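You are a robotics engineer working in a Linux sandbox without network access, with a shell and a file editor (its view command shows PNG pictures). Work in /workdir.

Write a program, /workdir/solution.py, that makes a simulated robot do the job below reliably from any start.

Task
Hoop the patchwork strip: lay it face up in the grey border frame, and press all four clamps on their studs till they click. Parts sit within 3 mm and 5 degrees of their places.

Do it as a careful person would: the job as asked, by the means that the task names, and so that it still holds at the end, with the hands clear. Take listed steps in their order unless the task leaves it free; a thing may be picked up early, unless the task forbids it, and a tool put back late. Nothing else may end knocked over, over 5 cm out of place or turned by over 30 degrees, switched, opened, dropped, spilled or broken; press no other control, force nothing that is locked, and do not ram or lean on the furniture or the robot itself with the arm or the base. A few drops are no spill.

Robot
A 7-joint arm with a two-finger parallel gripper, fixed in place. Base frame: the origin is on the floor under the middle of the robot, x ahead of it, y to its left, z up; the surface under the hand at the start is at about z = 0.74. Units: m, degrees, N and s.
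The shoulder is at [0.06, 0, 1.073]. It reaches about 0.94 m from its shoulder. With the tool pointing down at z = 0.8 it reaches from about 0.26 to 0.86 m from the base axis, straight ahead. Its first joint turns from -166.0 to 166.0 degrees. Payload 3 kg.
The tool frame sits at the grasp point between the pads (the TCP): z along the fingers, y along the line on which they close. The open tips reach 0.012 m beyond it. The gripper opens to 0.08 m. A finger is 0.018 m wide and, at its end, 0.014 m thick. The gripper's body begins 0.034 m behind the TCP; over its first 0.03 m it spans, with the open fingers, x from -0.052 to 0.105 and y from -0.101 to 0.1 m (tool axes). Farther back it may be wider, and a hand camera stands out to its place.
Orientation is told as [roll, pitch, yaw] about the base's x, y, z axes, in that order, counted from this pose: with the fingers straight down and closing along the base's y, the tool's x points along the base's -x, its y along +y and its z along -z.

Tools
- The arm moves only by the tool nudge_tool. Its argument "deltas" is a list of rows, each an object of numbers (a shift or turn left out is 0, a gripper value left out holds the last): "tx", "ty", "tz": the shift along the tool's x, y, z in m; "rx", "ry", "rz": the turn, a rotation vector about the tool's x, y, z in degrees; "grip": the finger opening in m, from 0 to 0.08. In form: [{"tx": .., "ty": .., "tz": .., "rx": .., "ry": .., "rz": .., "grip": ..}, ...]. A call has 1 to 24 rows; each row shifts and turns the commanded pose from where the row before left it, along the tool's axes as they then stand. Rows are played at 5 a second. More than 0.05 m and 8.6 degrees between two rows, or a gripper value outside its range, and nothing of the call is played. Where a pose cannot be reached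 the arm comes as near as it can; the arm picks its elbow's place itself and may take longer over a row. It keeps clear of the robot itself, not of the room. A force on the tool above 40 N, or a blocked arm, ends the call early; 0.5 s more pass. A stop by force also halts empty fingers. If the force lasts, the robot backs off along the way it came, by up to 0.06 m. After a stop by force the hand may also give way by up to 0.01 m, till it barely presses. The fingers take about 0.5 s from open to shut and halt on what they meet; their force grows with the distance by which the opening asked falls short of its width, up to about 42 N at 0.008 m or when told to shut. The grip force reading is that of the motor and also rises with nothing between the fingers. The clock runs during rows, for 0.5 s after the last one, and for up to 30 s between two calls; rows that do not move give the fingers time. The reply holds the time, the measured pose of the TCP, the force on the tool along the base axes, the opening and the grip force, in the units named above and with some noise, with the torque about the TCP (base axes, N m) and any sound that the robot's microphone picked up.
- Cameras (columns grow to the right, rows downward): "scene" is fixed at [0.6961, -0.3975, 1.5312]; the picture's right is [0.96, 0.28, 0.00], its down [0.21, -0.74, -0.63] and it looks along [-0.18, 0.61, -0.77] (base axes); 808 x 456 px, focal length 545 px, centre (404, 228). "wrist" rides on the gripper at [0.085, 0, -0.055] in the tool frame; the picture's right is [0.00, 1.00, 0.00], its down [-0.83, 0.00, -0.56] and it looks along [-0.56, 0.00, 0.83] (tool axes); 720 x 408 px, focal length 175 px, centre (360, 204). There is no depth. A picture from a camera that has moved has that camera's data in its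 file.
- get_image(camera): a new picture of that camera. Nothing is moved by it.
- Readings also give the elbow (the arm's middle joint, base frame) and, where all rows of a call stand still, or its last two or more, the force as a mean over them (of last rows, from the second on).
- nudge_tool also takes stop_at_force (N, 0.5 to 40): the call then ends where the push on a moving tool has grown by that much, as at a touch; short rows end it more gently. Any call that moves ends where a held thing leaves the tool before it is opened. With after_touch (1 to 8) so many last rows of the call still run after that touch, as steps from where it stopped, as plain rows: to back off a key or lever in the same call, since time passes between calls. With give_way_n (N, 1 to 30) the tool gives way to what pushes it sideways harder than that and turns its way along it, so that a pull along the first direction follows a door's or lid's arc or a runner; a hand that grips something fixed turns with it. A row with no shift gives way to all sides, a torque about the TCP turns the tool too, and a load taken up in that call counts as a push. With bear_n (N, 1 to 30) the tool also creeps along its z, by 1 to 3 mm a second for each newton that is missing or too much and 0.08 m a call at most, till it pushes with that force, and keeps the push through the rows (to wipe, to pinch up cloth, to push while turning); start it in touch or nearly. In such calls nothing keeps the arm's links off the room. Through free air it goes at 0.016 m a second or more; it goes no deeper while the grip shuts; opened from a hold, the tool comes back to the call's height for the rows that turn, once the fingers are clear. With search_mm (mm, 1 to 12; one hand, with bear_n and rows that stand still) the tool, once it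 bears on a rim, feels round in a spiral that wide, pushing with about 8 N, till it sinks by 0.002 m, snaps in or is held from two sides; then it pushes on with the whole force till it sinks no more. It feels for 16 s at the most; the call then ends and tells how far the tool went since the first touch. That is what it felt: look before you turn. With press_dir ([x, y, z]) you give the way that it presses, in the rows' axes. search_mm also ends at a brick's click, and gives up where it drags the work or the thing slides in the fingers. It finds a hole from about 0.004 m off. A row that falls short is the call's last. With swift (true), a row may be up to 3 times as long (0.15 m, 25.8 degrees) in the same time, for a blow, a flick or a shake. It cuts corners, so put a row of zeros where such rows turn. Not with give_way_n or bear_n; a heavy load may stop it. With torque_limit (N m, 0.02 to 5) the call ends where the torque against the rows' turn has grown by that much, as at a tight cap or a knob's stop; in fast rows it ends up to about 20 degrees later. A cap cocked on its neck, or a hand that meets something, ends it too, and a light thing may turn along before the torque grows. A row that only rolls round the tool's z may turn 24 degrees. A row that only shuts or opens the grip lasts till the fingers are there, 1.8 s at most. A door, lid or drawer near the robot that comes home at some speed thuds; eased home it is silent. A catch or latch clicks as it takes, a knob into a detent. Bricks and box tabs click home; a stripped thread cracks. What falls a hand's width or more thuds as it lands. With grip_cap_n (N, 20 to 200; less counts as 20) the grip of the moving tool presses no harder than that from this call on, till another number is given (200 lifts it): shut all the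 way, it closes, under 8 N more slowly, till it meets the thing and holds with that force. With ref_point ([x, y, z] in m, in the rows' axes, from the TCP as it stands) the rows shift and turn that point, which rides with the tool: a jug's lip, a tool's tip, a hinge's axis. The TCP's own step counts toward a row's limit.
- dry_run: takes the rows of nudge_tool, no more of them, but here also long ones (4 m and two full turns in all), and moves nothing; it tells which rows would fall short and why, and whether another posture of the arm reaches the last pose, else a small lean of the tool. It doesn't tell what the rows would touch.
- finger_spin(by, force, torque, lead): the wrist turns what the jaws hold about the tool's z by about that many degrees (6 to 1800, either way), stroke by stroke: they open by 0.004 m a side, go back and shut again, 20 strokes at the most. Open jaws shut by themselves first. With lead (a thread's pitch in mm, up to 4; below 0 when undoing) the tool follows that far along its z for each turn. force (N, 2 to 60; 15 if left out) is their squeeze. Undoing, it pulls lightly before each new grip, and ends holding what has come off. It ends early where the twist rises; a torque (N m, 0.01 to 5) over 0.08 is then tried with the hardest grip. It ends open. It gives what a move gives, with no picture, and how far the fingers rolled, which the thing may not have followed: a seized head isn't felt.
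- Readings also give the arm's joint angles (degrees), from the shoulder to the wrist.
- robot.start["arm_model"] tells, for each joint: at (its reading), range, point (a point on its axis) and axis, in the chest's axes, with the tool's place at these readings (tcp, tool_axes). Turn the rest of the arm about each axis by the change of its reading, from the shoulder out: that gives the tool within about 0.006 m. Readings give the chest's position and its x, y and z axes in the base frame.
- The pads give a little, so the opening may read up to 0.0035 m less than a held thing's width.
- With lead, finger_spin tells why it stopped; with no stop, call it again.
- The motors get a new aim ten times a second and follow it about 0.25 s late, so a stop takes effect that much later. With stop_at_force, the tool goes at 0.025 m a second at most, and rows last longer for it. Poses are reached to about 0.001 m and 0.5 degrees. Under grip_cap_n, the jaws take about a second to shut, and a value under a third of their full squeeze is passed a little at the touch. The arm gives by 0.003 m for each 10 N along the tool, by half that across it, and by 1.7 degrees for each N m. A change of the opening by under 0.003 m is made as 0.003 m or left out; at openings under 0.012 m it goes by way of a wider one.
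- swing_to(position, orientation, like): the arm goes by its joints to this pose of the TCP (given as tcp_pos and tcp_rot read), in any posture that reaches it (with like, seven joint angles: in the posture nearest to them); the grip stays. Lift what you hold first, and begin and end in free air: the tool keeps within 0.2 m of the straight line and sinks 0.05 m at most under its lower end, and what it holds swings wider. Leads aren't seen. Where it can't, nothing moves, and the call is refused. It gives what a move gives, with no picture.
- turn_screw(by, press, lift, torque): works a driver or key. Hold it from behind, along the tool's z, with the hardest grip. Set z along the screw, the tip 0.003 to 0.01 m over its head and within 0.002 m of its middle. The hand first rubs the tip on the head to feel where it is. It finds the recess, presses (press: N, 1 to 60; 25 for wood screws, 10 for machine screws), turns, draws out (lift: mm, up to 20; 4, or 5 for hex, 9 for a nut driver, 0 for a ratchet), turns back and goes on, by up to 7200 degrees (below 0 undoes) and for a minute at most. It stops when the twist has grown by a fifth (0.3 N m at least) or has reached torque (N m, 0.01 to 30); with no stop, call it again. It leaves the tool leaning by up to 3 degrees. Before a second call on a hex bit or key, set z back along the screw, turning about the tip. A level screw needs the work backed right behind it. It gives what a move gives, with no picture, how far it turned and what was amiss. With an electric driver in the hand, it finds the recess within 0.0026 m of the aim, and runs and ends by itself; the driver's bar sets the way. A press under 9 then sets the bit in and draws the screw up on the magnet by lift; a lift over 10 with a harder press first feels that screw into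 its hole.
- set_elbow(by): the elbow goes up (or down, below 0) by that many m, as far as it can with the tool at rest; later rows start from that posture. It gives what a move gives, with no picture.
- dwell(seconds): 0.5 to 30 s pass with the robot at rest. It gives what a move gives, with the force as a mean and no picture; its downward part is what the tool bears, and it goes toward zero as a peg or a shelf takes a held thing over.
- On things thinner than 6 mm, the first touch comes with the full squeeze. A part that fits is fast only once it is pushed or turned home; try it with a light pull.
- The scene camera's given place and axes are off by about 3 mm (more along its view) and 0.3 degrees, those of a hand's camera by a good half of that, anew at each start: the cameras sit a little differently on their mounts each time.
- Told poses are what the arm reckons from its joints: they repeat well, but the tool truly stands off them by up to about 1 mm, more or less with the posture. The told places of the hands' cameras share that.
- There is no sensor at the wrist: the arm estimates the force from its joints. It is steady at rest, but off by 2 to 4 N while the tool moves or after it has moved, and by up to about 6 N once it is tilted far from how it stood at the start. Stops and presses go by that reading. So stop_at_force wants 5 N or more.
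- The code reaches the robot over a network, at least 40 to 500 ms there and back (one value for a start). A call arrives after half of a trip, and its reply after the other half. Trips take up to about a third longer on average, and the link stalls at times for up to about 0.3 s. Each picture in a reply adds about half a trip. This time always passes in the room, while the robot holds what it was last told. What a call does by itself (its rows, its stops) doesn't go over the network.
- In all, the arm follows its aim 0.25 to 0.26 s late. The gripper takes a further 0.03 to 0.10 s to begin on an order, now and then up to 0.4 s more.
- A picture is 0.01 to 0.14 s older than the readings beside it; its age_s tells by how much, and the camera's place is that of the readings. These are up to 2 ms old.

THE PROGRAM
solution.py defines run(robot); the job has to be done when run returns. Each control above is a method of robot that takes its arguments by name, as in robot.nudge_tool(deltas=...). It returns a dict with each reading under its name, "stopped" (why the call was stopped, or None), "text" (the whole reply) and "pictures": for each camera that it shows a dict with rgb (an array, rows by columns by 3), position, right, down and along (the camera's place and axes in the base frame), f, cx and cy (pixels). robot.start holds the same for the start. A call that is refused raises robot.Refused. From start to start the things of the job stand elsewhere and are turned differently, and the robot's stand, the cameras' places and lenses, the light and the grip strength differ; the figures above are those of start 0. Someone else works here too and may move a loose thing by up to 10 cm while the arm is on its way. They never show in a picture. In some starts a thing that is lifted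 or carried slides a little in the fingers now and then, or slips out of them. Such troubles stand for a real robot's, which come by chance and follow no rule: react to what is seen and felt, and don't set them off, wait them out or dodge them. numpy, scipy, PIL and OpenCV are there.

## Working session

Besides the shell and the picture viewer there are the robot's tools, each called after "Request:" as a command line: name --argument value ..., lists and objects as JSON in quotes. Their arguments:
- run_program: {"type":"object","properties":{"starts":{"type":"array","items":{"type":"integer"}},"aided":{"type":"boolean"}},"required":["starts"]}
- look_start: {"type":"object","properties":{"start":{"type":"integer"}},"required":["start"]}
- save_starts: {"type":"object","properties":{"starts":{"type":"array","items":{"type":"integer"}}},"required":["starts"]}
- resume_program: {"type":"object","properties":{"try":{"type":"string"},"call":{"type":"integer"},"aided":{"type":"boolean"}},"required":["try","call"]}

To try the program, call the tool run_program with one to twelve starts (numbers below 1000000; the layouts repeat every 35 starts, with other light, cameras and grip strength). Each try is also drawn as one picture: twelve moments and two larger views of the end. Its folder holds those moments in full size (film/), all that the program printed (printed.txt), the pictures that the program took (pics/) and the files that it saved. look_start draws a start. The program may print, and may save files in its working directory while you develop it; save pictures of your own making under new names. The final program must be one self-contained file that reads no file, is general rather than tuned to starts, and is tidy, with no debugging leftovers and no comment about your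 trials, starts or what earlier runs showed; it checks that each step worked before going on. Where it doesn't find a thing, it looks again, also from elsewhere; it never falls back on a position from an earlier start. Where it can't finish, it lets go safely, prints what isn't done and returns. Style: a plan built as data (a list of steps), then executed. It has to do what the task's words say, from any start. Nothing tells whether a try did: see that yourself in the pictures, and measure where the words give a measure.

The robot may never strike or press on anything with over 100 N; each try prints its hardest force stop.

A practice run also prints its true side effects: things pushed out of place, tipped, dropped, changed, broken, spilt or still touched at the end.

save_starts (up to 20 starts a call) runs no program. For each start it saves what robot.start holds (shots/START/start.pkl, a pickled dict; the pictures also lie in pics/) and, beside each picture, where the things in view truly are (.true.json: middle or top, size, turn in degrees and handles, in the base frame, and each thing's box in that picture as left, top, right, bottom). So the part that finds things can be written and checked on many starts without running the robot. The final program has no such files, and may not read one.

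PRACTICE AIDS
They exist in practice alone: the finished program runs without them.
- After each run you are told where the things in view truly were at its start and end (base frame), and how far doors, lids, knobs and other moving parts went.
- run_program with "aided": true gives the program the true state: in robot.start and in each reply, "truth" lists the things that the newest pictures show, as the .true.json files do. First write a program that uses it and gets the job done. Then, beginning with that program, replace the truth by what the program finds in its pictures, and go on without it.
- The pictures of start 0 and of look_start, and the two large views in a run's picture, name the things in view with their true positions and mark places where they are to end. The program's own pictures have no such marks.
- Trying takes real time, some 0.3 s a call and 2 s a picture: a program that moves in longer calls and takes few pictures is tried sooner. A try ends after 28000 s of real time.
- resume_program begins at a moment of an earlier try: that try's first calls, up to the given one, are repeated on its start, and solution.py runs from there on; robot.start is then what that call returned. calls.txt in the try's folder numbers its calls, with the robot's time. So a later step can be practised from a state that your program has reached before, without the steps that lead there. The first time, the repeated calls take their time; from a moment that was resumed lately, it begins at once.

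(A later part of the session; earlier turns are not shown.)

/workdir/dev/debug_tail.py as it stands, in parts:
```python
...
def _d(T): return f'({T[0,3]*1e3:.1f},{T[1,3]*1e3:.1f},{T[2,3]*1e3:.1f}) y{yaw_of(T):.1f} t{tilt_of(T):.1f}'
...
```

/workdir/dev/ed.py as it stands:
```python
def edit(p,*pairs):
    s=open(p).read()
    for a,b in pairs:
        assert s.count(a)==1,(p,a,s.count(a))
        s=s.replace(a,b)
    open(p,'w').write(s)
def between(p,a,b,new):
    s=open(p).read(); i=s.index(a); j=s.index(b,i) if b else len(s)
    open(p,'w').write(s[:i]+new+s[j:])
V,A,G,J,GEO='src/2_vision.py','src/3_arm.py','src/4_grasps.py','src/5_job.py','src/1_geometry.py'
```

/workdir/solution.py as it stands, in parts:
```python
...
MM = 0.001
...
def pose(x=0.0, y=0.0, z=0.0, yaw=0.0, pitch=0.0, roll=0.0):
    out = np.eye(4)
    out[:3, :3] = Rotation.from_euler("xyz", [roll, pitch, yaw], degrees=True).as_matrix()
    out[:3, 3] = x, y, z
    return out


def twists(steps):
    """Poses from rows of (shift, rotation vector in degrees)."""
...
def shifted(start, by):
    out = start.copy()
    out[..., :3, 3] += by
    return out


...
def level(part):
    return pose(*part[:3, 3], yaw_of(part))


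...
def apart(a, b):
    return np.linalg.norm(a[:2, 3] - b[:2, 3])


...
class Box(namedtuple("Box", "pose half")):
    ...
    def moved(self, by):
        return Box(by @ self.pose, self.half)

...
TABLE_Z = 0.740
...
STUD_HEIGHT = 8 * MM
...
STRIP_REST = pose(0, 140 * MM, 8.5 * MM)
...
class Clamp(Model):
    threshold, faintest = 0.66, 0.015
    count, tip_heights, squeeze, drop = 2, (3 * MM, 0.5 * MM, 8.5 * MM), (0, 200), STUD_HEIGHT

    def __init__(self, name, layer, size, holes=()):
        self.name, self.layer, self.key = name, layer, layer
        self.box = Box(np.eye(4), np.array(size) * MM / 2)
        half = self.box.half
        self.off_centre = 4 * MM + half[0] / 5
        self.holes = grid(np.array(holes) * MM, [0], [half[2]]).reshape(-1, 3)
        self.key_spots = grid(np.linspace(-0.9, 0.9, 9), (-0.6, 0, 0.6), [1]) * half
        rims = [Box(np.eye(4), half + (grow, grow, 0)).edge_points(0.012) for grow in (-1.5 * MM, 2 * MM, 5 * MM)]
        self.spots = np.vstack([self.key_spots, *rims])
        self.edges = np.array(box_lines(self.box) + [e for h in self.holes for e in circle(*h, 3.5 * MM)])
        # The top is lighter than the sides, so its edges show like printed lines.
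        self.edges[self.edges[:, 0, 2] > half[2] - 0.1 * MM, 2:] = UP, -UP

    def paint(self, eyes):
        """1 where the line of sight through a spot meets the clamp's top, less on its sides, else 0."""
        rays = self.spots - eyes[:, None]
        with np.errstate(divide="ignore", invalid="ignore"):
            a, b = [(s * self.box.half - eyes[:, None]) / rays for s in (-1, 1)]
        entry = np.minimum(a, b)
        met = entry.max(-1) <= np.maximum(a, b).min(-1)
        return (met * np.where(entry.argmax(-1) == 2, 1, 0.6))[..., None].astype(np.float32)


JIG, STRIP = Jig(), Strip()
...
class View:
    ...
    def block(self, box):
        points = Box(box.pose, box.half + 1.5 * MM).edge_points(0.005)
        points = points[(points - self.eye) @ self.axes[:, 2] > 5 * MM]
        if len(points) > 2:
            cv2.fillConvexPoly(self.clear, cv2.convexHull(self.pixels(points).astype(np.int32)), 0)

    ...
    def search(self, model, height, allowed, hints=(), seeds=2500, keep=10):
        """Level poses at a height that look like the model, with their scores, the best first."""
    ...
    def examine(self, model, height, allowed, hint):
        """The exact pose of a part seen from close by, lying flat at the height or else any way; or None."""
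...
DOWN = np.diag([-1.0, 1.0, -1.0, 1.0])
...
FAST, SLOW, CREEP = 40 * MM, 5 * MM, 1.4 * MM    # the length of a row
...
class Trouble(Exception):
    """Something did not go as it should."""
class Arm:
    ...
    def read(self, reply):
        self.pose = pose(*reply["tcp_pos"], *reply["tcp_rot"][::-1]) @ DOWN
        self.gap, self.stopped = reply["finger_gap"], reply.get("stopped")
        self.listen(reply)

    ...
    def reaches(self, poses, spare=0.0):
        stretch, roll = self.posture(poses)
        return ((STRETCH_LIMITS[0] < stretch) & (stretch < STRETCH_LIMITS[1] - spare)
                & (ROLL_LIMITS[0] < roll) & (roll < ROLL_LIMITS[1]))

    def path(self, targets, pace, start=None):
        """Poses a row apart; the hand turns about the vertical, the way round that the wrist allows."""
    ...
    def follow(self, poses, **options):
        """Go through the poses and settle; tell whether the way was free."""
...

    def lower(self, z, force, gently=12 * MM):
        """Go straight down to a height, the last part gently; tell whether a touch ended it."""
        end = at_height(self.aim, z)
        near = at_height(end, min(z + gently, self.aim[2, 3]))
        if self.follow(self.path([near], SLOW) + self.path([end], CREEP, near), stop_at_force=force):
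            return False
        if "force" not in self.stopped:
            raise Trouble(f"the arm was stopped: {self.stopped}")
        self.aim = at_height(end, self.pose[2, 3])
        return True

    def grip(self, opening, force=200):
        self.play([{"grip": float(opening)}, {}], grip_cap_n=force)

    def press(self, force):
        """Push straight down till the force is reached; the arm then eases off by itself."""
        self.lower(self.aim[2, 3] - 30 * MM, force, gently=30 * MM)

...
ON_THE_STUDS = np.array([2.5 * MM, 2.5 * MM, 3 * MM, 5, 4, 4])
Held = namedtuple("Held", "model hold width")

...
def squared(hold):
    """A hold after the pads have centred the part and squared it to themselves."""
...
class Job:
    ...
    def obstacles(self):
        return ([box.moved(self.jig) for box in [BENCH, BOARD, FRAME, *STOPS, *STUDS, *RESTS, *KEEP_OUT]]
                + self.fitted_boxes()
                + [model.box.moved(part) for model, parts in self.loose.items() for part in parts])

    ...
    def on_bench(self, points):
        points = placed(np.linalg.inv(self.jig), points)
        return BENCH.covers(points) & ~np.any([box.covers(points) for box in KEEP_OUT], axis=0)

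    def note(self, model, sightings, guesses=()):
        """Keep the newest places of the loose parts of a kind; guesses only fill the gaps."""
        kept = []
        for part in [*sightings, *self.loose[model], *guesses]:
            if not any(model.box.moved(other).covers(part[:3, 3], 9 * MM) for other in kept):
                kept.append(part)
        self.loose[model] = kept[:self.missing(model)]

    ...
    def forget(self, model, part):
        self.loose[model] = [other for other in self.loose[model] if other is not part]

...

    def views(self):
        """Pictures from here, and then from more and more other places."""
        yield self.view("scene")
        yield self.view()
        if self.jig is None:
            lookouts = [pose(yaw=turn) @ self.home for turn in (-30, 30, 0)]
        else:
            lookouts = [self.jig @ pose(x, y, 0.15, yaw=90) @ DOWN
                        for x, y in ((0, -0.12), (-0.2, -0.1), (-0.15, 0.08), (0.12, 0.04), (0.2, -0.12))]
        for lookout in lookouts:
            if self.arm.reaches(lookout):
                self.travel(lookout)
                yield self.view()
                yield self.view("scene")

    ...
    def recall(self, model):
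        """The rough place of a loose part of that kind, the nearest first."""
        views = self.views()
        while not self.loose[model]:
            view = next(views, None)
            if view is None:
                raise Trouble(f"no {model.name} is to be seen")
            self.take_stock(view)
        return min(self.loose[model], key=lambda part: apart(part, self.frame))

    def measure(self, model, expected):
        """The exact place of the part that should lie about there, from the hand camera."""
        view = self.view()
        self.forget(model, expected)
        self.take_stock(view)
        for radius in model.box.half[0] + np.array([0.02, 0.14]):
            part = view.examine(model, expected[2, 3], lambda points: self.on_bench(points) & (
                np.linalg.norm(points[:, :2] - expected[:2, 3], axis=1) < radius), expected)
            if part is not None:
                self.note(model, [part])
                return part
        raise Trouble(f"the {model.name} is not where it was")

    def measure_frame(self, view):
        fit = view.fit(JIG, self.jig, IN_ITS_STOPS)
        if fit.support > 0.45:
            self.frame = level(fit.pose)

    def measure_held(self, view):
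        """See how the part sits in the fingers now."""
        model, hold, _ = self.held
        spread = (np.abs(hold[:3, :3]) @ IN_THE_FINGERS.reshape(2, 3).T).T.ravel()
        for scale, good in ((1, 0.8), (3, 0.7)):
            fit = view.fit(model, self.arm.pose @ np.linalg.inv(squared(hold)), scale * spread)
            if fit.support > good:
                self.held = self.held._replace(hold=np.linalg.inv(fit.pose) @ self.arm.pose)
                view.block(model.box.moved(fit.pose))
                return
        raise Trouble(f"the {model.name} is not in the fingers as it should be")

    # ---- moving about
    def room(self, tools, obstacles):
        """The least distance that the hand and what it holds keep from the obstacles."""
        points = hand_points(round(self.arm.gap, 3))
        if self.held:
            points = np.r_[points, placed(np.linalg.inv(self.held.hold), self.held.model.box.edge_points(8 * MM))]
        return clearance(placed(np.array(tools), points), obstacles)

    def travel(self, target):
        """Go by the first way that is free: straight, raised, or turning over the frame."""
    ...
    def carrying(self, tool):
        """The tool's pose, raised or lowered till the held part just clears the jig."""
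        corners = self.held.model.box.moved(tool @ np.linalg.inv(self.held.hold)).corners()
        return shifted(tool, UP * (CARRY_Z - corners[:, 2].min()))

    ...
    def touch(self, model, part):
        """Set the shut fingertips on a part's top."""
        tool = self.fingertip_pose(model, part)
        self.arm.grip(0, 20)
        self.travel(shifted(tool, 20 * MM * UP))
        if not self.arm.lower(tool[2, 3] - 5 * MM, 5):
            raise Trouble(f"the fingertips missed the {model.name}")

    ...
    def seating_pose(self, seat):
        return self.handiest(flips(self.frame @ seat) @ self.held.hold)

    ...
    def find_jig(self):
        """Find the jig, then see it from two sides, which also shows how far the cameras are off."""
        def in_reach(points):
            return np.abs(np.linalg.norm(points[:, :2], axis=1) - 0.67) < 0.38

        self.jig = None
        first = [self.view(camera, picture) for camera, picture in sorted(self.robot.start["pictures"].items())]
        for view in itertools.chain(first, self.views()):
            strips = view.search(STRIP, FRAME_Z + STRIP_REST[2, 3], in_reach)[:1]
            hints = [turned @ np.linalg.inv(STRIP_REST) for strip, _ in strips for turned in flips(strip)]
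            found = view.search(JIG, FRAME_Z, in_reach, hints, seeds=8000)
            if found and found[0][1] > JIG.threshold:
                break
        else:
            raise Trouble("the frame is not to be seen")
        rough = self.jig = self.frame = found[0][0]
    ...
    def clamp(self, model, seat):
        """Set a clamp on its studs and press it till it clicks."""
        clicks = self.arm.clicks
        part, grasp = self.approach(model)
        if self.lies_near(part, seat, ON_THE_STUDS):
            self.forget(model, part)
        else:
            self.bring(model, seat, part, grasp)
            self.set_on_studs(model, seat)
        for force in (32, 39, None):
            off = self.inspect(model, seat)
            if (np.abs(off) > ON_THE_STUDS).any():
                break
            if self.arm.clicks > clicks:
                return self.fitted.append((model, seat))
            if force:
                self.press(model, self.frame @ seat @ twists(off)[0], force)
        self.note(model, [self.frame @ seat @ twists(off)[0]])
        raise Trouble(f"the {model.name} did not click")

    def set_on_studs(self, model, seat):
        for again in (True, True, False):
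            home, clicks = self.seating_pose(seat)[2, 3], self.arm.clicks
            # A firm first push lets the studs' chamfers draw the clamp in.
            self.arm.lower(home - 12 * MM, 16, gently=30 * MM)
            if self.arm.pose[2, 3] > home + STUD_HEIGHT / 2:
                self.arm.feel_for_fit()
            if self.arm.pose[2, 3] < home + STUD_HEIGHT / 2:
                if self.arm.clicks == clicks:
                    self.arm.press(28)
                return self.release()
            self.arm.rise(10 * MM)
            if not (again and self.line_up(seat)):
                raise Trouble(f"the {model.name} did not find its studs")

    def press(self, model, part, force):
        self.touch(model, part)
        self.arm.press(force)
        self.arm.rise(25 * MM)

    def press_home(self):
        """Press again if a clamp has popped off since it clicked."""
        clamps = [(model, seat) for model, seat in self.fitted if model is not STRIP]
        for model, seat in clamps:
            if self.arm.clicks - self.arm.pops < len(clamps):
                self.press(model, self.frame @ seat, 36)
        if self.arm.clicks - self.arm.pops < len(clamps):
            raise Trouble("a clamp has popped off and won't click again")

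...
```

```bash
cd /workdir && grep -n "press/press/lower\|INSPECT\|=====\|!!!\|set_on_studs/.*lower" runs/013_start48/log.txt | cut -c1-230; n=$(grep -n '!!!!!' runs/013_start49/log.txt | head -1 | cut -d: -f1); sed -n "$((n-10)),$((n+22))p" runs/013_start49/log.txt | cut -c1-210; grep "passed its limit" runs/013_start49/log.txt | cut -c1-250
```

```text
1:===== find the frame
12:===== lay the strip in the frame
37:   INSPECT strip [0.76, 0.53, 0.08, -0.12, -0.01, -0.05]
38:===== press on the far long clamp
56:61.1 clamp/set_on_studs/lower/follow n21 [16] [0.6976, 0.2887, 0.7749] [0.3, -0.1, 90.1] e[0.6, 0.0, 13.5]/0.7 F[-1.3, -0.1, 1.1] g0.021/49.8 TOUCH16
57:64.2 set_on_studs/press/lower/follow n22 [28] [0.6974, 0.2887, 0.7734] [0.3, 0.2, 90.1] e[0.4, 0.0, 27.1]/0.5 F[-5.4, -1.3, 1.8] g0.021/49.6 heard: snap | TOUCH12
63:   INSPECT long clamp [-0.12, -0.49, -0.48, -0.87, 0.29, 0.03]
64:===== press on the near long clamp
79:!!!!! 86.3 the arm was stopped: stopped in row 5: the held thing left the tool; the commanded pose is now the measured one
108:113.9 clamp/set_on_studs/lower/follow n21 [16] [0.6293, 0.2887, 0.7725] [-0.1, -0.2, 90.0] e[0.4, 0.1, 12.8]/0.5 F[-1.3, -0.7, -0.1] g0.021/50.1 heard: snap | TOUCH16
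114:   INSPECT long clamp [-0.19, 0.45, -0.51, 0.21, 0.42, -0.08]
115:===== press on the left short clamp
133:142.0 clamp/set_on_studs/lower/follow n21 [16] [0.6637, 0.3757, 0.7814] [-0.2, 0.4, 180.0] e[0.8, 0.6, 19.9]/0.1 F[-1.0, 0.4, 0.6] g0.021/50.4 TOUCH12
135:149.9 set_on_studs/press/lower/follow n22 [28] [0.6632, 0.3741, 0.7748] [-0.4, 0.4, 179.9] e[0.3, 0.5, 28.6]/0.1 F[-3.1, -1.0, 2.9] g0.021/50.2 TOUCH12
142:   INSPECT short clamp [-0.18, -0.19, 0.4, 0.5, 0.08, -0.01]
146:167.0 press/press/lower/follow n22 [32] [0.663, 0.3744, 0.7856] [0.0, 0.0, 179.9] e[0.5, -0.0, 28.5]/0.0 F[-2.5, -1.8, 4.6] g0.0/32.9 TOUCH13
152:   INSPECT short clamp [-1.03, -0.2, 0.14, 0.33, 0.53, 0.01]
156:181.3 press/press/lower/follow n22 [39] [0.6634, 0.376, 0.7844] [0.2, 0.0, 179.6] e[1.0, 1.2, 27.5]/0.2 F[-0.5, -1.4, 2.1] g0.0022/0.0 heard: snap | stopped in row 17: the force on the tool passed its limit at 40 N (the readin
161:   INSPECT short clamp [0.04, -0.39, 0.07, -0.23, -0.17, -0.2]
162:===== press on the right short clamp
180:212.5 clamp/set_on_studs/lower/follow n21 [16] [0.6625, 0.2014, 0.775] [-0.1, -0.2, -0.2] e[1.3, 0.9, 12.4]/0.3 F[-0.2, 0.9, 0.4] g0.021/49.6 TOUCH18
181:215.6 set_on_studs/press/lower/follow n22 [28] [0.6625, 0.2016, 0.775] [0.0, -0.4, -0.1] e[1.3, 1.1, 28.6]/0.5 F[-0.9, -0.1, 2.6] g0.021/49.7 TOUCH12
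187:   INSPECT short clamp [0.64, 0.71, 0.37, -0.47, -0.38, -0.11]
191:230.8 press/press/lower/follow n22 [32] [0.6627, 0.2026, 0.7843] [0.0, 0.1, -0.6] e[1.1, 0.6, 27.7]/0.1 F[-2.8, -0.3, 3.1] g0.0/30.2 heard: snap | TOUCH15
196:   INSPECT short clamp [0.43, 0.51, -0.32, 0.12, -0.06, -0.35]
197:===== see that all clamps hold
198:===== take the hand away
200:!!! clicks 4 pops 0 searches 1 smooth 0 aside 0 drag 0 tip-press 3
149.1 approach/travel/move/follow n9  [0.7345, -0.0754, 0.8095] [0.0, 0.2, -26.8] e[-0.4, -0.5, -0.5]/0.2 F[-0.5, -0.2, -0.2] g0.03/0.1 
150.1 clamp/approach/grip n2 [200] [0.7345, -0.0754, 0.8095] [0.0, 0.2, -26.8] e[-0.4, -0.5, -0.5]/0.2 F[-0.4, -0.3, -0.1] g0.0339/0.0 
   pic23 search short clamp 0.92(729.4,-72.1,747.0) y-28.8 t0.0 0.54(665.1,-329.7,747.0) y-171.2 t0.0
   pic23 search short clamp 0.92(729.7,-72.3,747.0) y151.2 t0.0 0.46(724.1,-59.0,747.0) y59.1 t0.0
   pic23 approach/measure/examine/judged short clamp (730.4,-71.9,746.9) y154.3 t0.1 sup 1.00 moved [-0.4, -0.7, -0.1, 0.0, 0.1, 3.0]
   grasp c0.8 room3.9 off-6 z3.0 lean0 sl0 w22/34 stretch 0.602
151.8 approach/travel/move/follow n3  [0.7351, -0.0748, 0.8095] [0.0, 0.2, -25.8] e[-0.7, -0.3, -0.5]/0.3 F[-0.8, -1.5, -0.6] g0.0339/0.0 
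156.8 bring/pick/lower/follow n22 [8] [0.7357, -0.0756, 0.7544] [0.0, 0.2, -25.8] e[-0.1, -1.1, -0.6]/0.3 F[1.2, -1.1, -0.3] g0.0339/0.2 
157.6 clamp/bring/pick/grip n2 [200] [0.7357, -0.0755, 0.7548] [0.0, -0.1, -25.8] e[-0.1, -1.0, -0.2]/0.1 F[0.6, 0.3, 0.2] g0.0293/5.9 stopped in row 1: the force on the tool passed its limit at 40 N (the readi
158.7 clamp/bring/pick/grip n2 [200] [0.7357, -0.0756, 0.7547] [0.0, -0.1, -25.8] e[0.0, -0.1, -0.1]/0.0 F[0.6, 0.4, 0.2] g0.0339/0.1 
!!!!! 158.7 the fingers did not close on the short clamp
press on the right short clamp: the fingers did not close on the short clamp
160.7 recover/rise/move/follow n7  [0.7356, -0.0759, 0.7948] [0.0, -0.1, -25.8] e[-0.1, -0.4, -0.0]/0.0 F[1.0, -1.0, -0.9] g0.0339/0.1 
   grasp c0.8 room3.9 off-6 z3.0 lean0 sl0 w22/34 stretch 0.602
161.9 approach/travel/move/follow n3  [0.7355, -0.0748, 0.8105] [0.0, -0.1, -25.8] e[-0.3, -0.3, 0.5]/0.1 F[0.7, -2.1, -2.6] g0.0339/0.0 
   pic24 search short clamp 0.92(729.0,-72.9,747.0) y-25.2 t0.0 0.53(662.5,-331.4,747.0) y-162.5 t0.0 0.45(714.4,-75.7,747.0) y69.1 t0.0
   pic24 search short clamp 0.92(729.1,-72.9,746.9) y154.6 t0.1
   pic24 approach/measure/examine/judged short clamp (729.8,-73.1,746.9) y154.2 t0.2 sup 1.00 moved [-0.7, -0.1, -0.0, 0.0, 0.1, -0.5]
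   grasp c0.8 room5.2 off-6 z3.0 lean0 sl0 w22/34 stretch 0.601
163.6 approach/travel/move/follow n3  [0.7355, -0.0763, 0.8105] [0.0, -0.1, -25.8] e[0.3, -0.6, 0.6]/0.1 F[0.4, -2.2, -1.9] g0.0339/0.1 
168.5 bring/pick/lower/follow n22 [8] [0.7353, -0.0763, 0.7551] [0.0, -0.1, -25.8] e[0.1, -0.6, 0.2]/0.1 F[0.2, -1.4, 0.4] g0.0339/0.0 
169.7 clamp/bring/pick/grip n2 [200] [0.7354, -0.0763, 0.7552] [0.0, -0.1, -25.8] e[0.2, -0.6, 0.3]/0.1 F[0.4, -1.4, 0.8] g0.0211/41.5 
171.5 pick/rise/move/follow n6  [0.7352, -0.0756, 0.7933] [0.0, -0.1, -25.8] e[-0.0, 0.1, -0.1]/0.1 F[0.8, -1.0, -1.7] g0.0211/40.9 
   pic25 clamp/bring/pick/measure_held short clamp (729.2,-73.1,785.5) y154.2 t0.4 sup 0.95 moved [0.1, 0.4, 0.5, -0.0, -0.6, 0.0]
173.5 line_up/travel/move/follow n6  [0.6203, 0.0004, 0.7931] [-0.1, -0.5, -0.3] e[0.4, 0.1, 0.2]/0.2 F[-0.2, -0.1, -1.1] g0.0211/41.5 
   pic26 clamp/bring/line_up/measure_held short clamp (613.8,-0.2,784.9) y179.9 t0.3 sup 0.73 moved [0.1, 0.6, -0.3, -0.0, 0.3, 0.2]
   pic26 clamp/bring/line_up/measure_held short clamp (613.7,-0.2,784.9) y179.9 t0.3 sup 0.73 moved [0.1, 0.6, -0.3, -0.1, 0.3, 0.2]
   pic26 clamp/bring/line_up/measure_frame frame (614.0,86.8,758.2) y-90.3 t0.1 sup 0.68 moved [-0.1, 0.9, 0.2, -0.0, 0.1, -0.3]
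175.1 bring/line_up/move/follow n4  [0.6205, 0.0, 0.7853] [-0.1, -0.6, -0.4] e[0.4, -0.4, -0.1]/0.5 F[-0.1, -1.1, 0.0] g0.0211/41.0 
179.0 clamp/set_on_studs/lower/follow n21 [16] [0.6206, 0.0002, 0.7746] [-0.1, -0.4, -0.4] e[0.5, -0.2, 13.2]/0.3 F[1.2, -0.8, 1.0] g0.0211/41.2 TOUCH17
181.8 set_on_studs/press/lower/follow n22 [28] [0.6204, 0.0004, 0.7735] [-0.2, -0.2, -0.3] e[0.3, 0.0, 27.5]/0.3 F[-1.5, -0.3, 3.0] g0.0211/41.2 heard: snap | TOUCH11
182.8 clamp/set_on_studs/release/grip n2 [200] [0.6202, 0.0005, 0.7726] [-0.2, -0.2, -0.6] e[0.1, 0.1, -0.9]/0.1 F[0.4, -1.0, 0.9] g0.03/0.1 
184.8 release/rise/move/follow n7  [0.6199, 0.0, 0.8179] [-0.2, -0.2, -0.6] e[-0.2, -0.4, -0.6]/0.1 F[-1.1, -1.1, -2.2] g0.03/0.0 
157.6 clamp/bring/pick/grip n2 [200] [0.7357, -0.0755, 0.7548] [0.0, -0.1, -25.8] e[-0.1, -1.0, -0.2]/0.1 F[0.6, 0.3, 0.2] g0.0293/5.9 stopped in row 1: the force on the tool passed its limit at 40 N (the readings are from after the stop); the comman
```

```bash
cd /workdir && python - <<'E'
exec(open('dev/ed.py').read())
between(J,'    def views(self):','    def measure_frame(','''    def views_from(self, tools):
        for tool in tools:
            if self.arm.reaches(tool) and (self.jig is None or self.room([tool], self.obstacles()) > 5 * MM):
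                self.travel(tool)
                yield self.view()

    def survey(self):
        """Pictures of the bench from here, and then from more and more other places."""
        yield self.view("scene")
        yield self.view()
        if self.jig is None:
            lookouts = [pose(yaw=turn) @ self.home for turn in (-30, 30, 0)]
        else:
            lookouts = [self.jig @ pose(x, y, 0.15, yaw=90) @ DOWN
                        for x, y in ((0, -0.12), (-0.2, -0.1), (-0.15, 0.08), (0.12, 0.04), (0.2, -0.12))]
        for view in self.views_from(lookouts):
            yield view
            yield self.view("scene")

    def glances(self):
        """Pictures of what lies under the hand: from here, then from either side, against glare and cover."""
        yield self.view()
        upright = level(self.arm.pose @ DOWN)
        nearer = shifted(upright, 0.08 * (self.arm.shoulder - upright[:3, 3]))
        yield from self.views_from(nearer @ pose(yaw=turn) @ DOWN for turn in (75, -75))

    def take_stock(self, view):
        """Note the loose parts in a picture; gives the kinds that it shows beyond doubt."""
        shown = []
        for model in filter(self.missing, self.loose):
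            height = (self.jig @ STRIP_REST)[2, 3] if model is STRIP else TABLE_Z + model.box.half[2]
            found = view.search(model, height, self.on_bench)
            sure = [part for part, score in found if score > model.threshold + 0.1]
            self.note(model, sure, [part for part, score in found if score > model.threshold])
            shown += [model] * len(sure)
        return shown

    def recall(self, model):
        """The rough place of the nearest loose part of that kind."""
        if not self.loose[model]:
            for view in self.survey():
                if model in self.take_stock(view):
                    return self.loose[model][0]
        if not self.loose[model]:
            raise Trouble(f"no {model.name} is to be seen")
        return min(self.loose[model], key=lambda part: apart(part, self.frame))

    def measure(self, model, expected):
        """The exact place of the part that should lie about there, from the hand camera."""
        for view in self.glances():
            self.forget(model, expected)
            self.take_stock(view)
            for radius in model.box.half[0] + np.array([0.02, 0.14]):
                part = view.examine(model, expected[2, 3], lambda points: self.on_bench(points) & (
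                    np.linalg.norm(points[:, :2] - expected[:2, 3], axis=1) < radius), expected)
                if part is not None:
                    self.note(model, [part])
                    return part
        raise Trouble(f"the {model.name} is not where it was")

''')
edit(J,('itertools.chain(first, self.views())','itertools.chain(first, self.survey())'),
('''            self.forget(model, expected)
            self.take_stock(view)
''','''            self.take_stock(view)
'''),
('''        for view in self.glances():
''','''        self.forget(model, expected)
        for view in self.glances():
'''),
('''        for scale, good in ((1, 0.8), (3, 0.7)):
            fit = view.fit(model, self.arm.pose @ np.linalg.inv(squared(hold)), scale * spread)
            if fit.support > good:
                self.held = self.held._replace(hold=np.linalg.inv(fit.pose) @ self.arm.pose)
                view.block(model.box.moved(fit.pose))
                return
        raise Trouble(f"the {model.name} is not in the fingers as it should be")
''','''        expected = self.arm.pose @ np.linalg.inv(squared(hold))
        fit = view.fit(model, expected, spread)
        if fit.support < 0.85:
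            fit = max(fit, view.fit(model, expected, 3 * spread), key=lambda tried: tried.support)
        if fit.support < 0.55:
            raise Trouble(f"the {model.name} is not in the fingers as it should be")
        self.held = self.held._replace(hold=np.linalg.inv(fit.pose) @ self.arm.pose)
        view.block(model.box.moved(fit.pose))
'''),
('''        for force in (32, 39, None):''','''        for push in (*PUSHES, None):'''),
('''            if force:
                self.press(model, self.frame @ seat @ twists(off)[0], force)''','''            if push:
                self.press(model, self.frame @ seat @ twists(off)[0], push)'''),
('self.arm.press(28)','self.arm.press(*PUSHES[0])'),
('''    def press(self, model, part, force):
        self.touch(model, part)
        self.arm.press(force)''','''    def press(self, model, part, push):
        self.touch(model, part)
        self.arm.press(*push)'''),
('self.press(model, self.frame @ seat, 36)','self.press(model, self.frame @ seat, PUSHES[1])'),
('Held = namedtuple(','''PUSHES = (33, CREEP), (36, 2 * CREEP), (39, SLOW)    # force and pace; a faster push ends harder
Held = namedtuple('''))
edit(A,('''    def lower(self, z, force, gently=12 * MM):''','''    def lower(self, z, force, gently=12 * MM, pace=CREEP):'''),
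('self.path([end], CREEP, near)','self.path([end], pace, near)'),
('''    def press(self, force):''','''    def press(self, force, pace):'''),
('force, gently=30 * MM)','force, gently=30 * MM, pace=pace)'))
edit(V,('(0, 200), STUD_HEIGHT','(0, 60), STUD_HEIGHT'))
E
cat > dev/fault_tail.py <<'E'

# ======== fault injection ========
_lu=Job.line_up; _F={}
def _line_up(self,seat):
    rng=_F.setdefault('rng',np.random.default_rng(int(abs(self.jig[0,3])*1e7)))
    key=seat.tobytes()
    if key not in _F:
        _F[key]=1
        if self.held.model is STRIP or rng.random()<0.75:
            way=self.arm.path([self.carrying(self.seating_pose(seat))],10*MM)
            self.arm.follow(way[:1+int(len(way)*rng.random()**0.6)])
            self.arm.grip(self.held.width+0.012)
            raise Trouble('INJECTED drop of '+self.held.model.name+' at '+_d(np.linalg.inv(self.jig)@self.arm.pose))
    return _lu(self,seat)
Job.line_up=_line_up
_run2=run
def run(robot):
    _F.clear(); _run2(robot)
E
cat > dev/build.sh <<'E'
#!/bin/bash
cd /workdir; cat src/[0-9]_*.py > solution.py
[ "$1" = final ] || cat dev/debug_tail.py >> solution.py
[ "$1" = fault ] && cat dev/fault_tail.py >> solution.py
python -c "import solution" && wc -l solution.py; rm -rf __pycache__
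E
dev/build.sh
```

```text
1232 solution.py
```

Request:
run_program --starts '[41,50,48,52,53,55,56,58]'

```text
start 41: the program ran to its end; ended at 224 s after 106 calls; force stops 0; side effects: none; picture: runs/014_start41/film.png
truly, at the start (base frame, m): patchwork strip middle [0.753, 0.287, 0.766], turned -90.0 degrees; long frame clamp middle [0.73, 0.479, 0.747], turned 132.0 degrees; long frame clamp middle [0.643, 0.063, 0.747], turned 154.0 degrees; short frame clamp middle [0.463, 0.377, 0.747], turned 113.0 degrees; short frame clamp middle [0.848, 0.106, 0.747], turned -142.0 degrees
truly, at the end (base frame, m): patchwork strip middle [0.613, 0.287, 0.756], turned -90.0 degrees; long frame clamp middle [0.58, 0.287, 0.765], turned 90.0 degrees; long frame clamp middle [0.648, 0.287, 0.765], turned 90.0 degrees; short frame clamp middle [0.614, 0.373, 0.765], turned 90.0 degrees; short frame clamp middle [0.613, 0.2, 0.765], turned -92.0 degrees; border frame middle [0.614, 0.287, 0.758], turned -90.0 degrees; number ring middle [0.632, -0.043, 0.76], turned -90.0 degrees; thumb nut middle [0.58, -0.043, 0.762], turned -90.0 degrees; tension spring middle [0.684, -0.043, 0.766], turned -90.0 degrees; parts board middle [0.658, -0.043, 0.752], turned 0.0 degrees; spring cup middle [0.736, -0.043, 0.76], turned -90.0 degrees; tensioner block middle [0.648, -0.183, 0.788], turned -90.0 degrees
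!!! clicks 4 pops 0 searches 1 smooth 0 aside 1 drag 0 tip-press 0
The strip is hooped.

start 50: the program ran to its end; ended at 292 s after 157 calls; force stops 0; side effects: none; picture: runs/014_start50/film.png
truly, at the start (base frame, m): patchwork strip middle [0.803, 0.237, 0.766], turned -90.0 degrees; long frame clamp middle [0.659, 0.419, 0.747], turned -40.0 degrees; long frame clamp middle [0.622, 0.022, 0.747], turned 111.0 degrees; short frame clamp middle [0.514, 0.356, 0.747], turned 61.0 degrees; short frame clamp middle [0.857, 0.038, 0.747], turned 51.0 degrees; thumb nut middle [0.63, -0.093, 0.762], turned -90.0 degrees; number ring middle [0.682, -0.093, 0.76], turned -90.0 degrees; tensioner block middle [0.698, -0.233, 0.788], turned -90.0 degrees; scrap tray middle [0.648, -0.383, 0.749], turned -90.0 degrees; parts board middle [0.708, -0.093, 0.752], turned 0.0 degrees; tension spring middle [0.734, -0.093, 0.766], turned -90.0 degrees; spring cup middle [0.786, -0.093, 0.76], turned -90.0 degrees; rusty disc middle [0.808, -0.243, 0.742], turned -90.0 degrees; spare disc holder middle [0.768, -0.373, 0.752], turned -90.0 degrees
truly, at the end (base frame, m): patchwork strip middle [0.663, 0.238, 0.756], turned 90.0 degrees; long frame clamp middle [0.697, 0.237, 0.765], turned -90.0 degrees; long frame clamp middle [0.629, 0.238, 0.765], turned 90.0 degrees; short frame clamp middle [0.664, 0.324, 0.765], turned 90.0 degrees; short frame clamp middle [0.663, 0.151, 0.765], turned 90.0 degrees; border frame middle [0.663, 0.238, 0.758], turned -90.0 degrees; number ring middle [0.682, -0.093, 0.76], turned -90.0 degrees; thumb nut middle [0.63, -0.093, 0.762], turned -90.0 degrees; tension spring middle [0.734, -0.093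, 0.766], turned -90.0 degrees; parts board middle [0.708, -0.093, 0.752], turned 0.0 degrees; spring cup middle [0.786, -0.093, 0.76], turned -90.0 degrees; tensioner block middle [0.698, -0.233, 0.788], turned -90.0 degrees
!!!!! 24.8 the arm was stopped: stopped in row 4: the held thing left the tool; the commanded pose is now the measured one
!!! clicks 4 pops 0 searches 0 smooth 1 aside 2 drag 2 tip-press 0
The strip is hooped.

start 48: the program ran to its end; ended at 228 s after 119 calls; force stops 0; side effects: none; picture: runs/014_start48/film.png
truly, at the start (base frame, m): patchwork strip middle [0.803, 0.287, 0.766], turned -90.0 degrees; long frame clamp middle [0.511, 0.381, 0.747], turned -85.0 degrees; long frame clamp middle [0.586, 0.097, 0.747], turned 28.0 degrees; short frame clamp middle [0.554, 0.198, 0.747], turned -143.0 degrees; short frame clamp middle [0.745, 0.101, 0.747], turned -13.0 degrees; thumb nut middle [0.63, -0.043, 0.762], turned -90.0 degrees; number ring middle [0.682, -0.043, 0.76], turned -90.0 degrees; parts board middle [0.708, -0.043, 0.752], turned 0.0 degrees; tension spring middle [0.734, -0.043, 0.766], turned -90.0 degrees; tensioner block middle [0.698, -0.183, 0.788], turned -90.0 degrees; spring cup middle [0.786, -0.043, 0.76], turned -90.0 degrees; scrap tray middle [0.648, -0.333, 0.749], turned -90.0 degrees; rusty disc middle [0.808, -0.193, 0.742], turned -90.0 degrees
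truly, at the end (base frame, m): patchwork strip middle [0.664, 0.288, 0.756], turned -90.0 degrees; long frame clamp middle [0.697, 0.288, 0.765], turned -90.0 degrees; long frame clamp middle [0.629, 0.288, 0.765], turned 90.0 degrees; short frame clamp middle [0.664, 0.374, 0.765], turned -90.0 degrees; short frame clamp middle [0.663, 0.201, 0.765], turned -90.0 degrees; border frame middle [0.663, 0.288, 0.758], turned -90.0 degrees; number ring middle [0.682, -0.043, 0.76], turned -90.0 degrees; thumb nut middle [0.63, -0.043, 0.762], turned -90.0 degrees; tension spring middle [0.734, -0.043, 0.766], turned -90.0 degrees; parts board middle [0.708, -0.043, 0.752], turned 0.0 degrees; spring cup middle [0.786, -0.043, 0.76], turned -90.0 degrees; tensioner block middle [0.698, -0.183, 0.788], turned -90.0 degrees
!!! clicks 4 pops 0 searches 1 smooth 1 aside 0 drag 0 tip-press 2
The strip is hooped.

start 52: the program ran to its end; ended at 194 s after 114 calls; force stops 0; side effects: none; picture: runs/014_start52/film.png
truly, at the start (base frame, m): patchwork strip middle [0.753, 0.187, 0.766], turned -90.0 degrees; long frame clamp middle [0.682, 0.37, 0.747], turned 59.0 degrees; long frame clamp middle [0.409, 0.119, 0.747], turned -52.0 degrees; short frame clamp middle [0.517, 0.384, 0.747], turned -49.0 degrees; short frame clamp middle [0.82, 0.163, 0.747], turned -36.0 degrees; border frame middle [0.613, 0.187, 0.758], turned -90.0 degrees
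truly, at the end (base frame, m): patchwork strip middle [0.614, 0.186, 0.756], turned -90.0 degrees; long frame clamp middle [0.648, 0.187, 0.765], turned 90.0 degrees; long frame clamp middle [0.58, 0.186, 0.765], turned -90.0 degrees; short frame clamp middle [0.614, 0.1, 0.765], turned -91.0 degrees; short frame clamp middle [0.614, 0.273, 0.765], turned -90.0 degrees; border frame middle [0.614, 0.186, 0.758], turned -90.0 degrees; number ring middle [0.632, -0.143, 0.76], turned -90.0 degrees; thumb nut middle [0.58, -0.143, 0.762], turned -90.0 degrees; tension spring middle [0.684, -0.143, 0.766], turned -90.0 degrees; parts board middle [0.658, -0.143, 0.752], turned 0.0 degrees; spring cup middle [0.736, -0.143, 0.76], turned -90.0 degrees; tensioner block middle [0.648, -0.283, 0.788], turned -90.0 degrees
!!!!! 98.5 the arm was stopped: stopped in row 8: the held thing left the tool; the commanded pose is now the measured one
!!! clicks 4 pops 0 searches 1 smooth 0 aside 1 drag 0 tip-press 1
The strip is hooped.

start 53: the program ran to its end; ended at 287 s after 134 calls; force stops 0; side effects: none; picture: runs/014_start53/film.png
truly, at the start (base frame, m): patchwork strip middle [0.753, -0.113, 0.766], turned -90.0 degrees; long frame clamp middle [0.846, 0.075, 0.747], turned 83.0 degrees; long frame clamp middle [0.741, -0.31, 0.747], turned 70.0 degrees; short frame clamp middle [0.529, 0.041, 0.747], turned 137.0 degrees; short frame clamp middle [0.672, -0.264, 0.747], turned -95.0 degrees; thumb nut middle [0.58, -0.443, 0.762], turned -90.0 degrees; number ring middle [0.632, -0.443, 0.76], turned -90.0 degrees; border frame middle [0.613, -0.113, 0.758], turned -90.0 degrees; parts board middle [0.658, -0.443, 0.752], turned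 0.0 degrees; tension spring middle [0.684, -0.443, 0.766], turned -90.0 degrees; spring cup middle [0.736, -0.443, 0.76], turned -90.0 degrees; tensioner block middle [0.648, -0.583, 0.788], turned -90.0 degrees
truly, at the end (base frame, m): patchwork strip middle [0.614, -0.114, 0.756], turned -90.0 degrees; long frame clamp middle [0.579, -0.114, 0.765], turned 90.0 degrees; long frame clamp middle [0.647, -0.114, 0.765], turned 90.0 degrees; short frame clamp middle [0.614, -0.2, 0.765], turned 90.0 degrees; short frame clamp middle [0.613, -0.027, 0.765], turned -90.0 degrees; border frame middle [0.613, -0.114, 0.758], turned -90.0 degrees; number ring middle [0.632, -0.443, 0.76], turned -90.0 degrees; thumb nut middle [0.58, -0.443, 0.762], turned -90.0 degrees; tension spring middle [0.684, -0.443, 0.766], turned -90.0 degrees; parts board middle [0.658, -0.443, 0.752], turned 0.0 degrees; spring cup middle [0.736, -0.443, 0.76], turned -90.0 degrees; tensioner block middle [0.648, -0.583, 0.788], turned -90.0 degrees
!!!!! 27.3 the arm was stopped: stopped in row 4: the held thing left the tool; the commanded pose is now the measured one
!!!!! 165.4 the arm was stopped: stopped in row 4: the held thing left the tool; the commanded pose is now the measured one
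!!! clicks 4 pops 0 searches 1 smooth 0 aside 0 drag 2 tip-press 0
The strip is hooped.

start 55: the program ran to its end; ended at 187 s after 94 calls; force stops 0; side effects: none; picture: runs/014_start55/film.png
truly, at the start (base frame, m): patchwork strip middle [0.753, 0.387, 0.766], turned -90.0 degrees; long frame clamp middle [0.426, 0.6, 0.747], turned 126.0 degrees; long frame clamp middle [0.499, 0.197, 0.747], turned -17.0 degrees; short frame clamp middle [0.587, 0.612, 0.747], turned 126.0 degrees; short frame clamp middle [0.672, 0.165, 0.747], turned -87.0 degrees; thumb nut middle [0.58, 0.057, 0.762], turned -90.0 degrees; number ring middle [0.632, 0.057, 0.76], turned -90.0 degrees; tension spring middle [0.684, 0.057, 0.766], turned -90.0 degrees; parts board middle [0.658, 0.057, 0.752], turned 0.0 degrees; tensioner block middle [0.648, -0.083, 0.788], turned -90.0 degrees; spring cup middle [0.736, 0.057, 0.76], turned -90.0 degrees
truly, at the end (base frame, m): patchwork strip middle [0.614, 0.387, 0.756], turned -90.0 degrees; long frame clamp middle [0.58, 0.388, 0.765], turned 90.0 degrees; long frame clamp middle [0.648, 0.388, 0.765], turned -90.0 degrees; short frame clamp middle [0.614, 0.474, 0.765], turned 90.0 degrees; short frame clamp middle [0.614, 0.301, 0.765], turned -90.0 degrees; border frame middle [0.614, 0.388, 0.758], turned -90.0 degrees; number ring middle [0.632, 0.057, 0.76], turned -90.0 degrees; thumb nut middle [0.58, 0.057, 0.762], turned -90.0 degrees; tension spring middle [0.684, 0.057, 0.766], turned -90.0 degrees; parts board middle [0.658, 0.057, 0.752], turned 0.0 degrees; spring cup middle [0.736, 0.057, 0.76], turned -90.0 degrees; tensioner block middle [0.648, -0.083, 0.788], turned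 -90.0 degrees
!!! clicks 4 pops 0 searches 1 smooth 0 aside 0 drag 0 tip-press 0
The strip is hooped.

start 56: the program ran to its end; ended at 187 s after 95 calls; force stops 0; side effects: none; picture: runs/014_start56/film.png
truly, at the start (base frame, m): patchwork strip middle [0.753, 0.187, 0.766], turned -90.0 degrees; long frame clamp middle [0.697, -0.033, 0.747], turned -106.0 degrees; long frame clamp middle [0.501, -0.032, 0.747], turned 50.0 degrees; short frame clamp middle [0.68, 0.45, 0.747], turned 8.0 degrees; short frame clamp middle [0.844, 0.033, 0.747], turned 126.0 degrees; thumb nut middle [0.58, -0.143, 0.762], turned -90.0 degrees; number ring middle [0.632, -0.143, 0.76], turned -90.0 degrees; tension spring middle [0.684, -0.143, 0.766], turned -90.0 degrees; parts board middle [0.658, -0.143, 0.752], turned 0.0 degrees; tensioner block middle [0.648, -0.283, 0.788], turned -90.0 degrees; spring cup middle [0.736, -0.143, 0.76], turned -90.0 degrees; scrap tray middle [0.598, -0.433, 0.749], turned -90.0 degrees; rusty disc middle [0.758, -0.293, 0.742], turned -90.0 degrees
truly, at the end (base frame, m): patchwork strip middle [0.614, 0.188, 0.756], turned -90.0 degrees; long frame clamp middle [0.647, 0.188, 0.765], turned -90.0 degrees; long frame clamp middle [0.579, 0.188, 0.765], turned 90.0 degrees; short frame clamp middle [0.613, 0.274, 0.765], turned -89.0 degrees; short frame clamp middle [0.614, 0.101, 0.765], turned 90.0 degrees; border frame middle [0.613, 0.188, 0.758], turned -90.0 degrees; number ring middle [0.632, -0.143, 0.76], turned -90.0 degrees; thumb nut middle [0.58, -0.143, 0.762], turned -90.0 degrees; tension spring middle [0.684, -0.143, 0.766], turned -90.0 degrees; parts board middle [0.658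, -0.143, 0.752], turned 0.0 degrees; spring cup middle [0.736, -0.143, 0.76], turned -90.0 degrees; tensioner block middle [0.648, -0.283, 0.788], turned -90.0 degrees
!!! clicks 4 pops 0 searches 1 smooth 0 aside 0 drag 0 tip-press 0
The strip is hooped.

start 58: the program ran to its end; ended at 230 s after 119 calls; force stops 1, the hardest at 44 N; side effects: none; picture: runs/014_start58/film.png
truly, at the start (base frame, m): patchwork strip middle [0.753, -0.113, 0.766], turned -90.0 degrees; long frame clamp middle [0.818, 0.131, 0.747], turned 151.0 degrees; long frame clamp middle [0.44, -0.259, 0.747], turned -69.0 degrees; short frame clamp middle [0.6, 0.045, 0.747], turned 163.0 degrees; short frame clamp middle [0.728, -0.342, 0.747], turned 91.0 degrees; border frame middle [0.613, -0.113, 0.758], turned -90.0 degrees; thumb nut middle [0.58, -0.443, 0.762], turned -90.0 degrees; number ring middle [0.632, -0.443, 0.76], turned -90.0 degrees; parts board middle [0.658, -0.443, 0.752], turned 0.0 degrees; tension spring middle [0.684, -0.443, 0.766], turned -90.0 degrees
truly, at the end (base frame, m): patchwork strip middle [0.613, -0.114, 0.756], turned -90.0 degrees; long frame clamp middle [0.58, -0.114, 0.765], turned 90.0 degrees; long frame clamp middle [0.648, -0.114, 0.765], turned -90.0 degrees; short frame clamp middle [0.614, -0.2, 0.765], turned 89.0 degrees; short frame clamp middle [0.614, -0.027, 0.765], turned 90.0 degrees; border frame middle [0.614, -0.114, 0.758], turned -90.0 degrees; number ring middle [0.632, -0.443, 0.76], turned -90.0 degrees; thumb nut middle [0.58, -0.443, 0.762], turned -90.0 degrees; tension spring middle [0.684, -0.443, 0.766], turned -90.0 degrees; parts board middle [0.658, -0.443, 0.752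], turned 0.0 degrees; spring cup middle [0.736, -0.443, 0.76], turned -90.0 degrees; tensioner block middle [0.648, -0.583, 0.788], turned -90.0 degrees
!!! clicks 4 pops 0 searches 1 smooth 1 aside 1 drag 0 tip-press 0
The strip is hooped.
```

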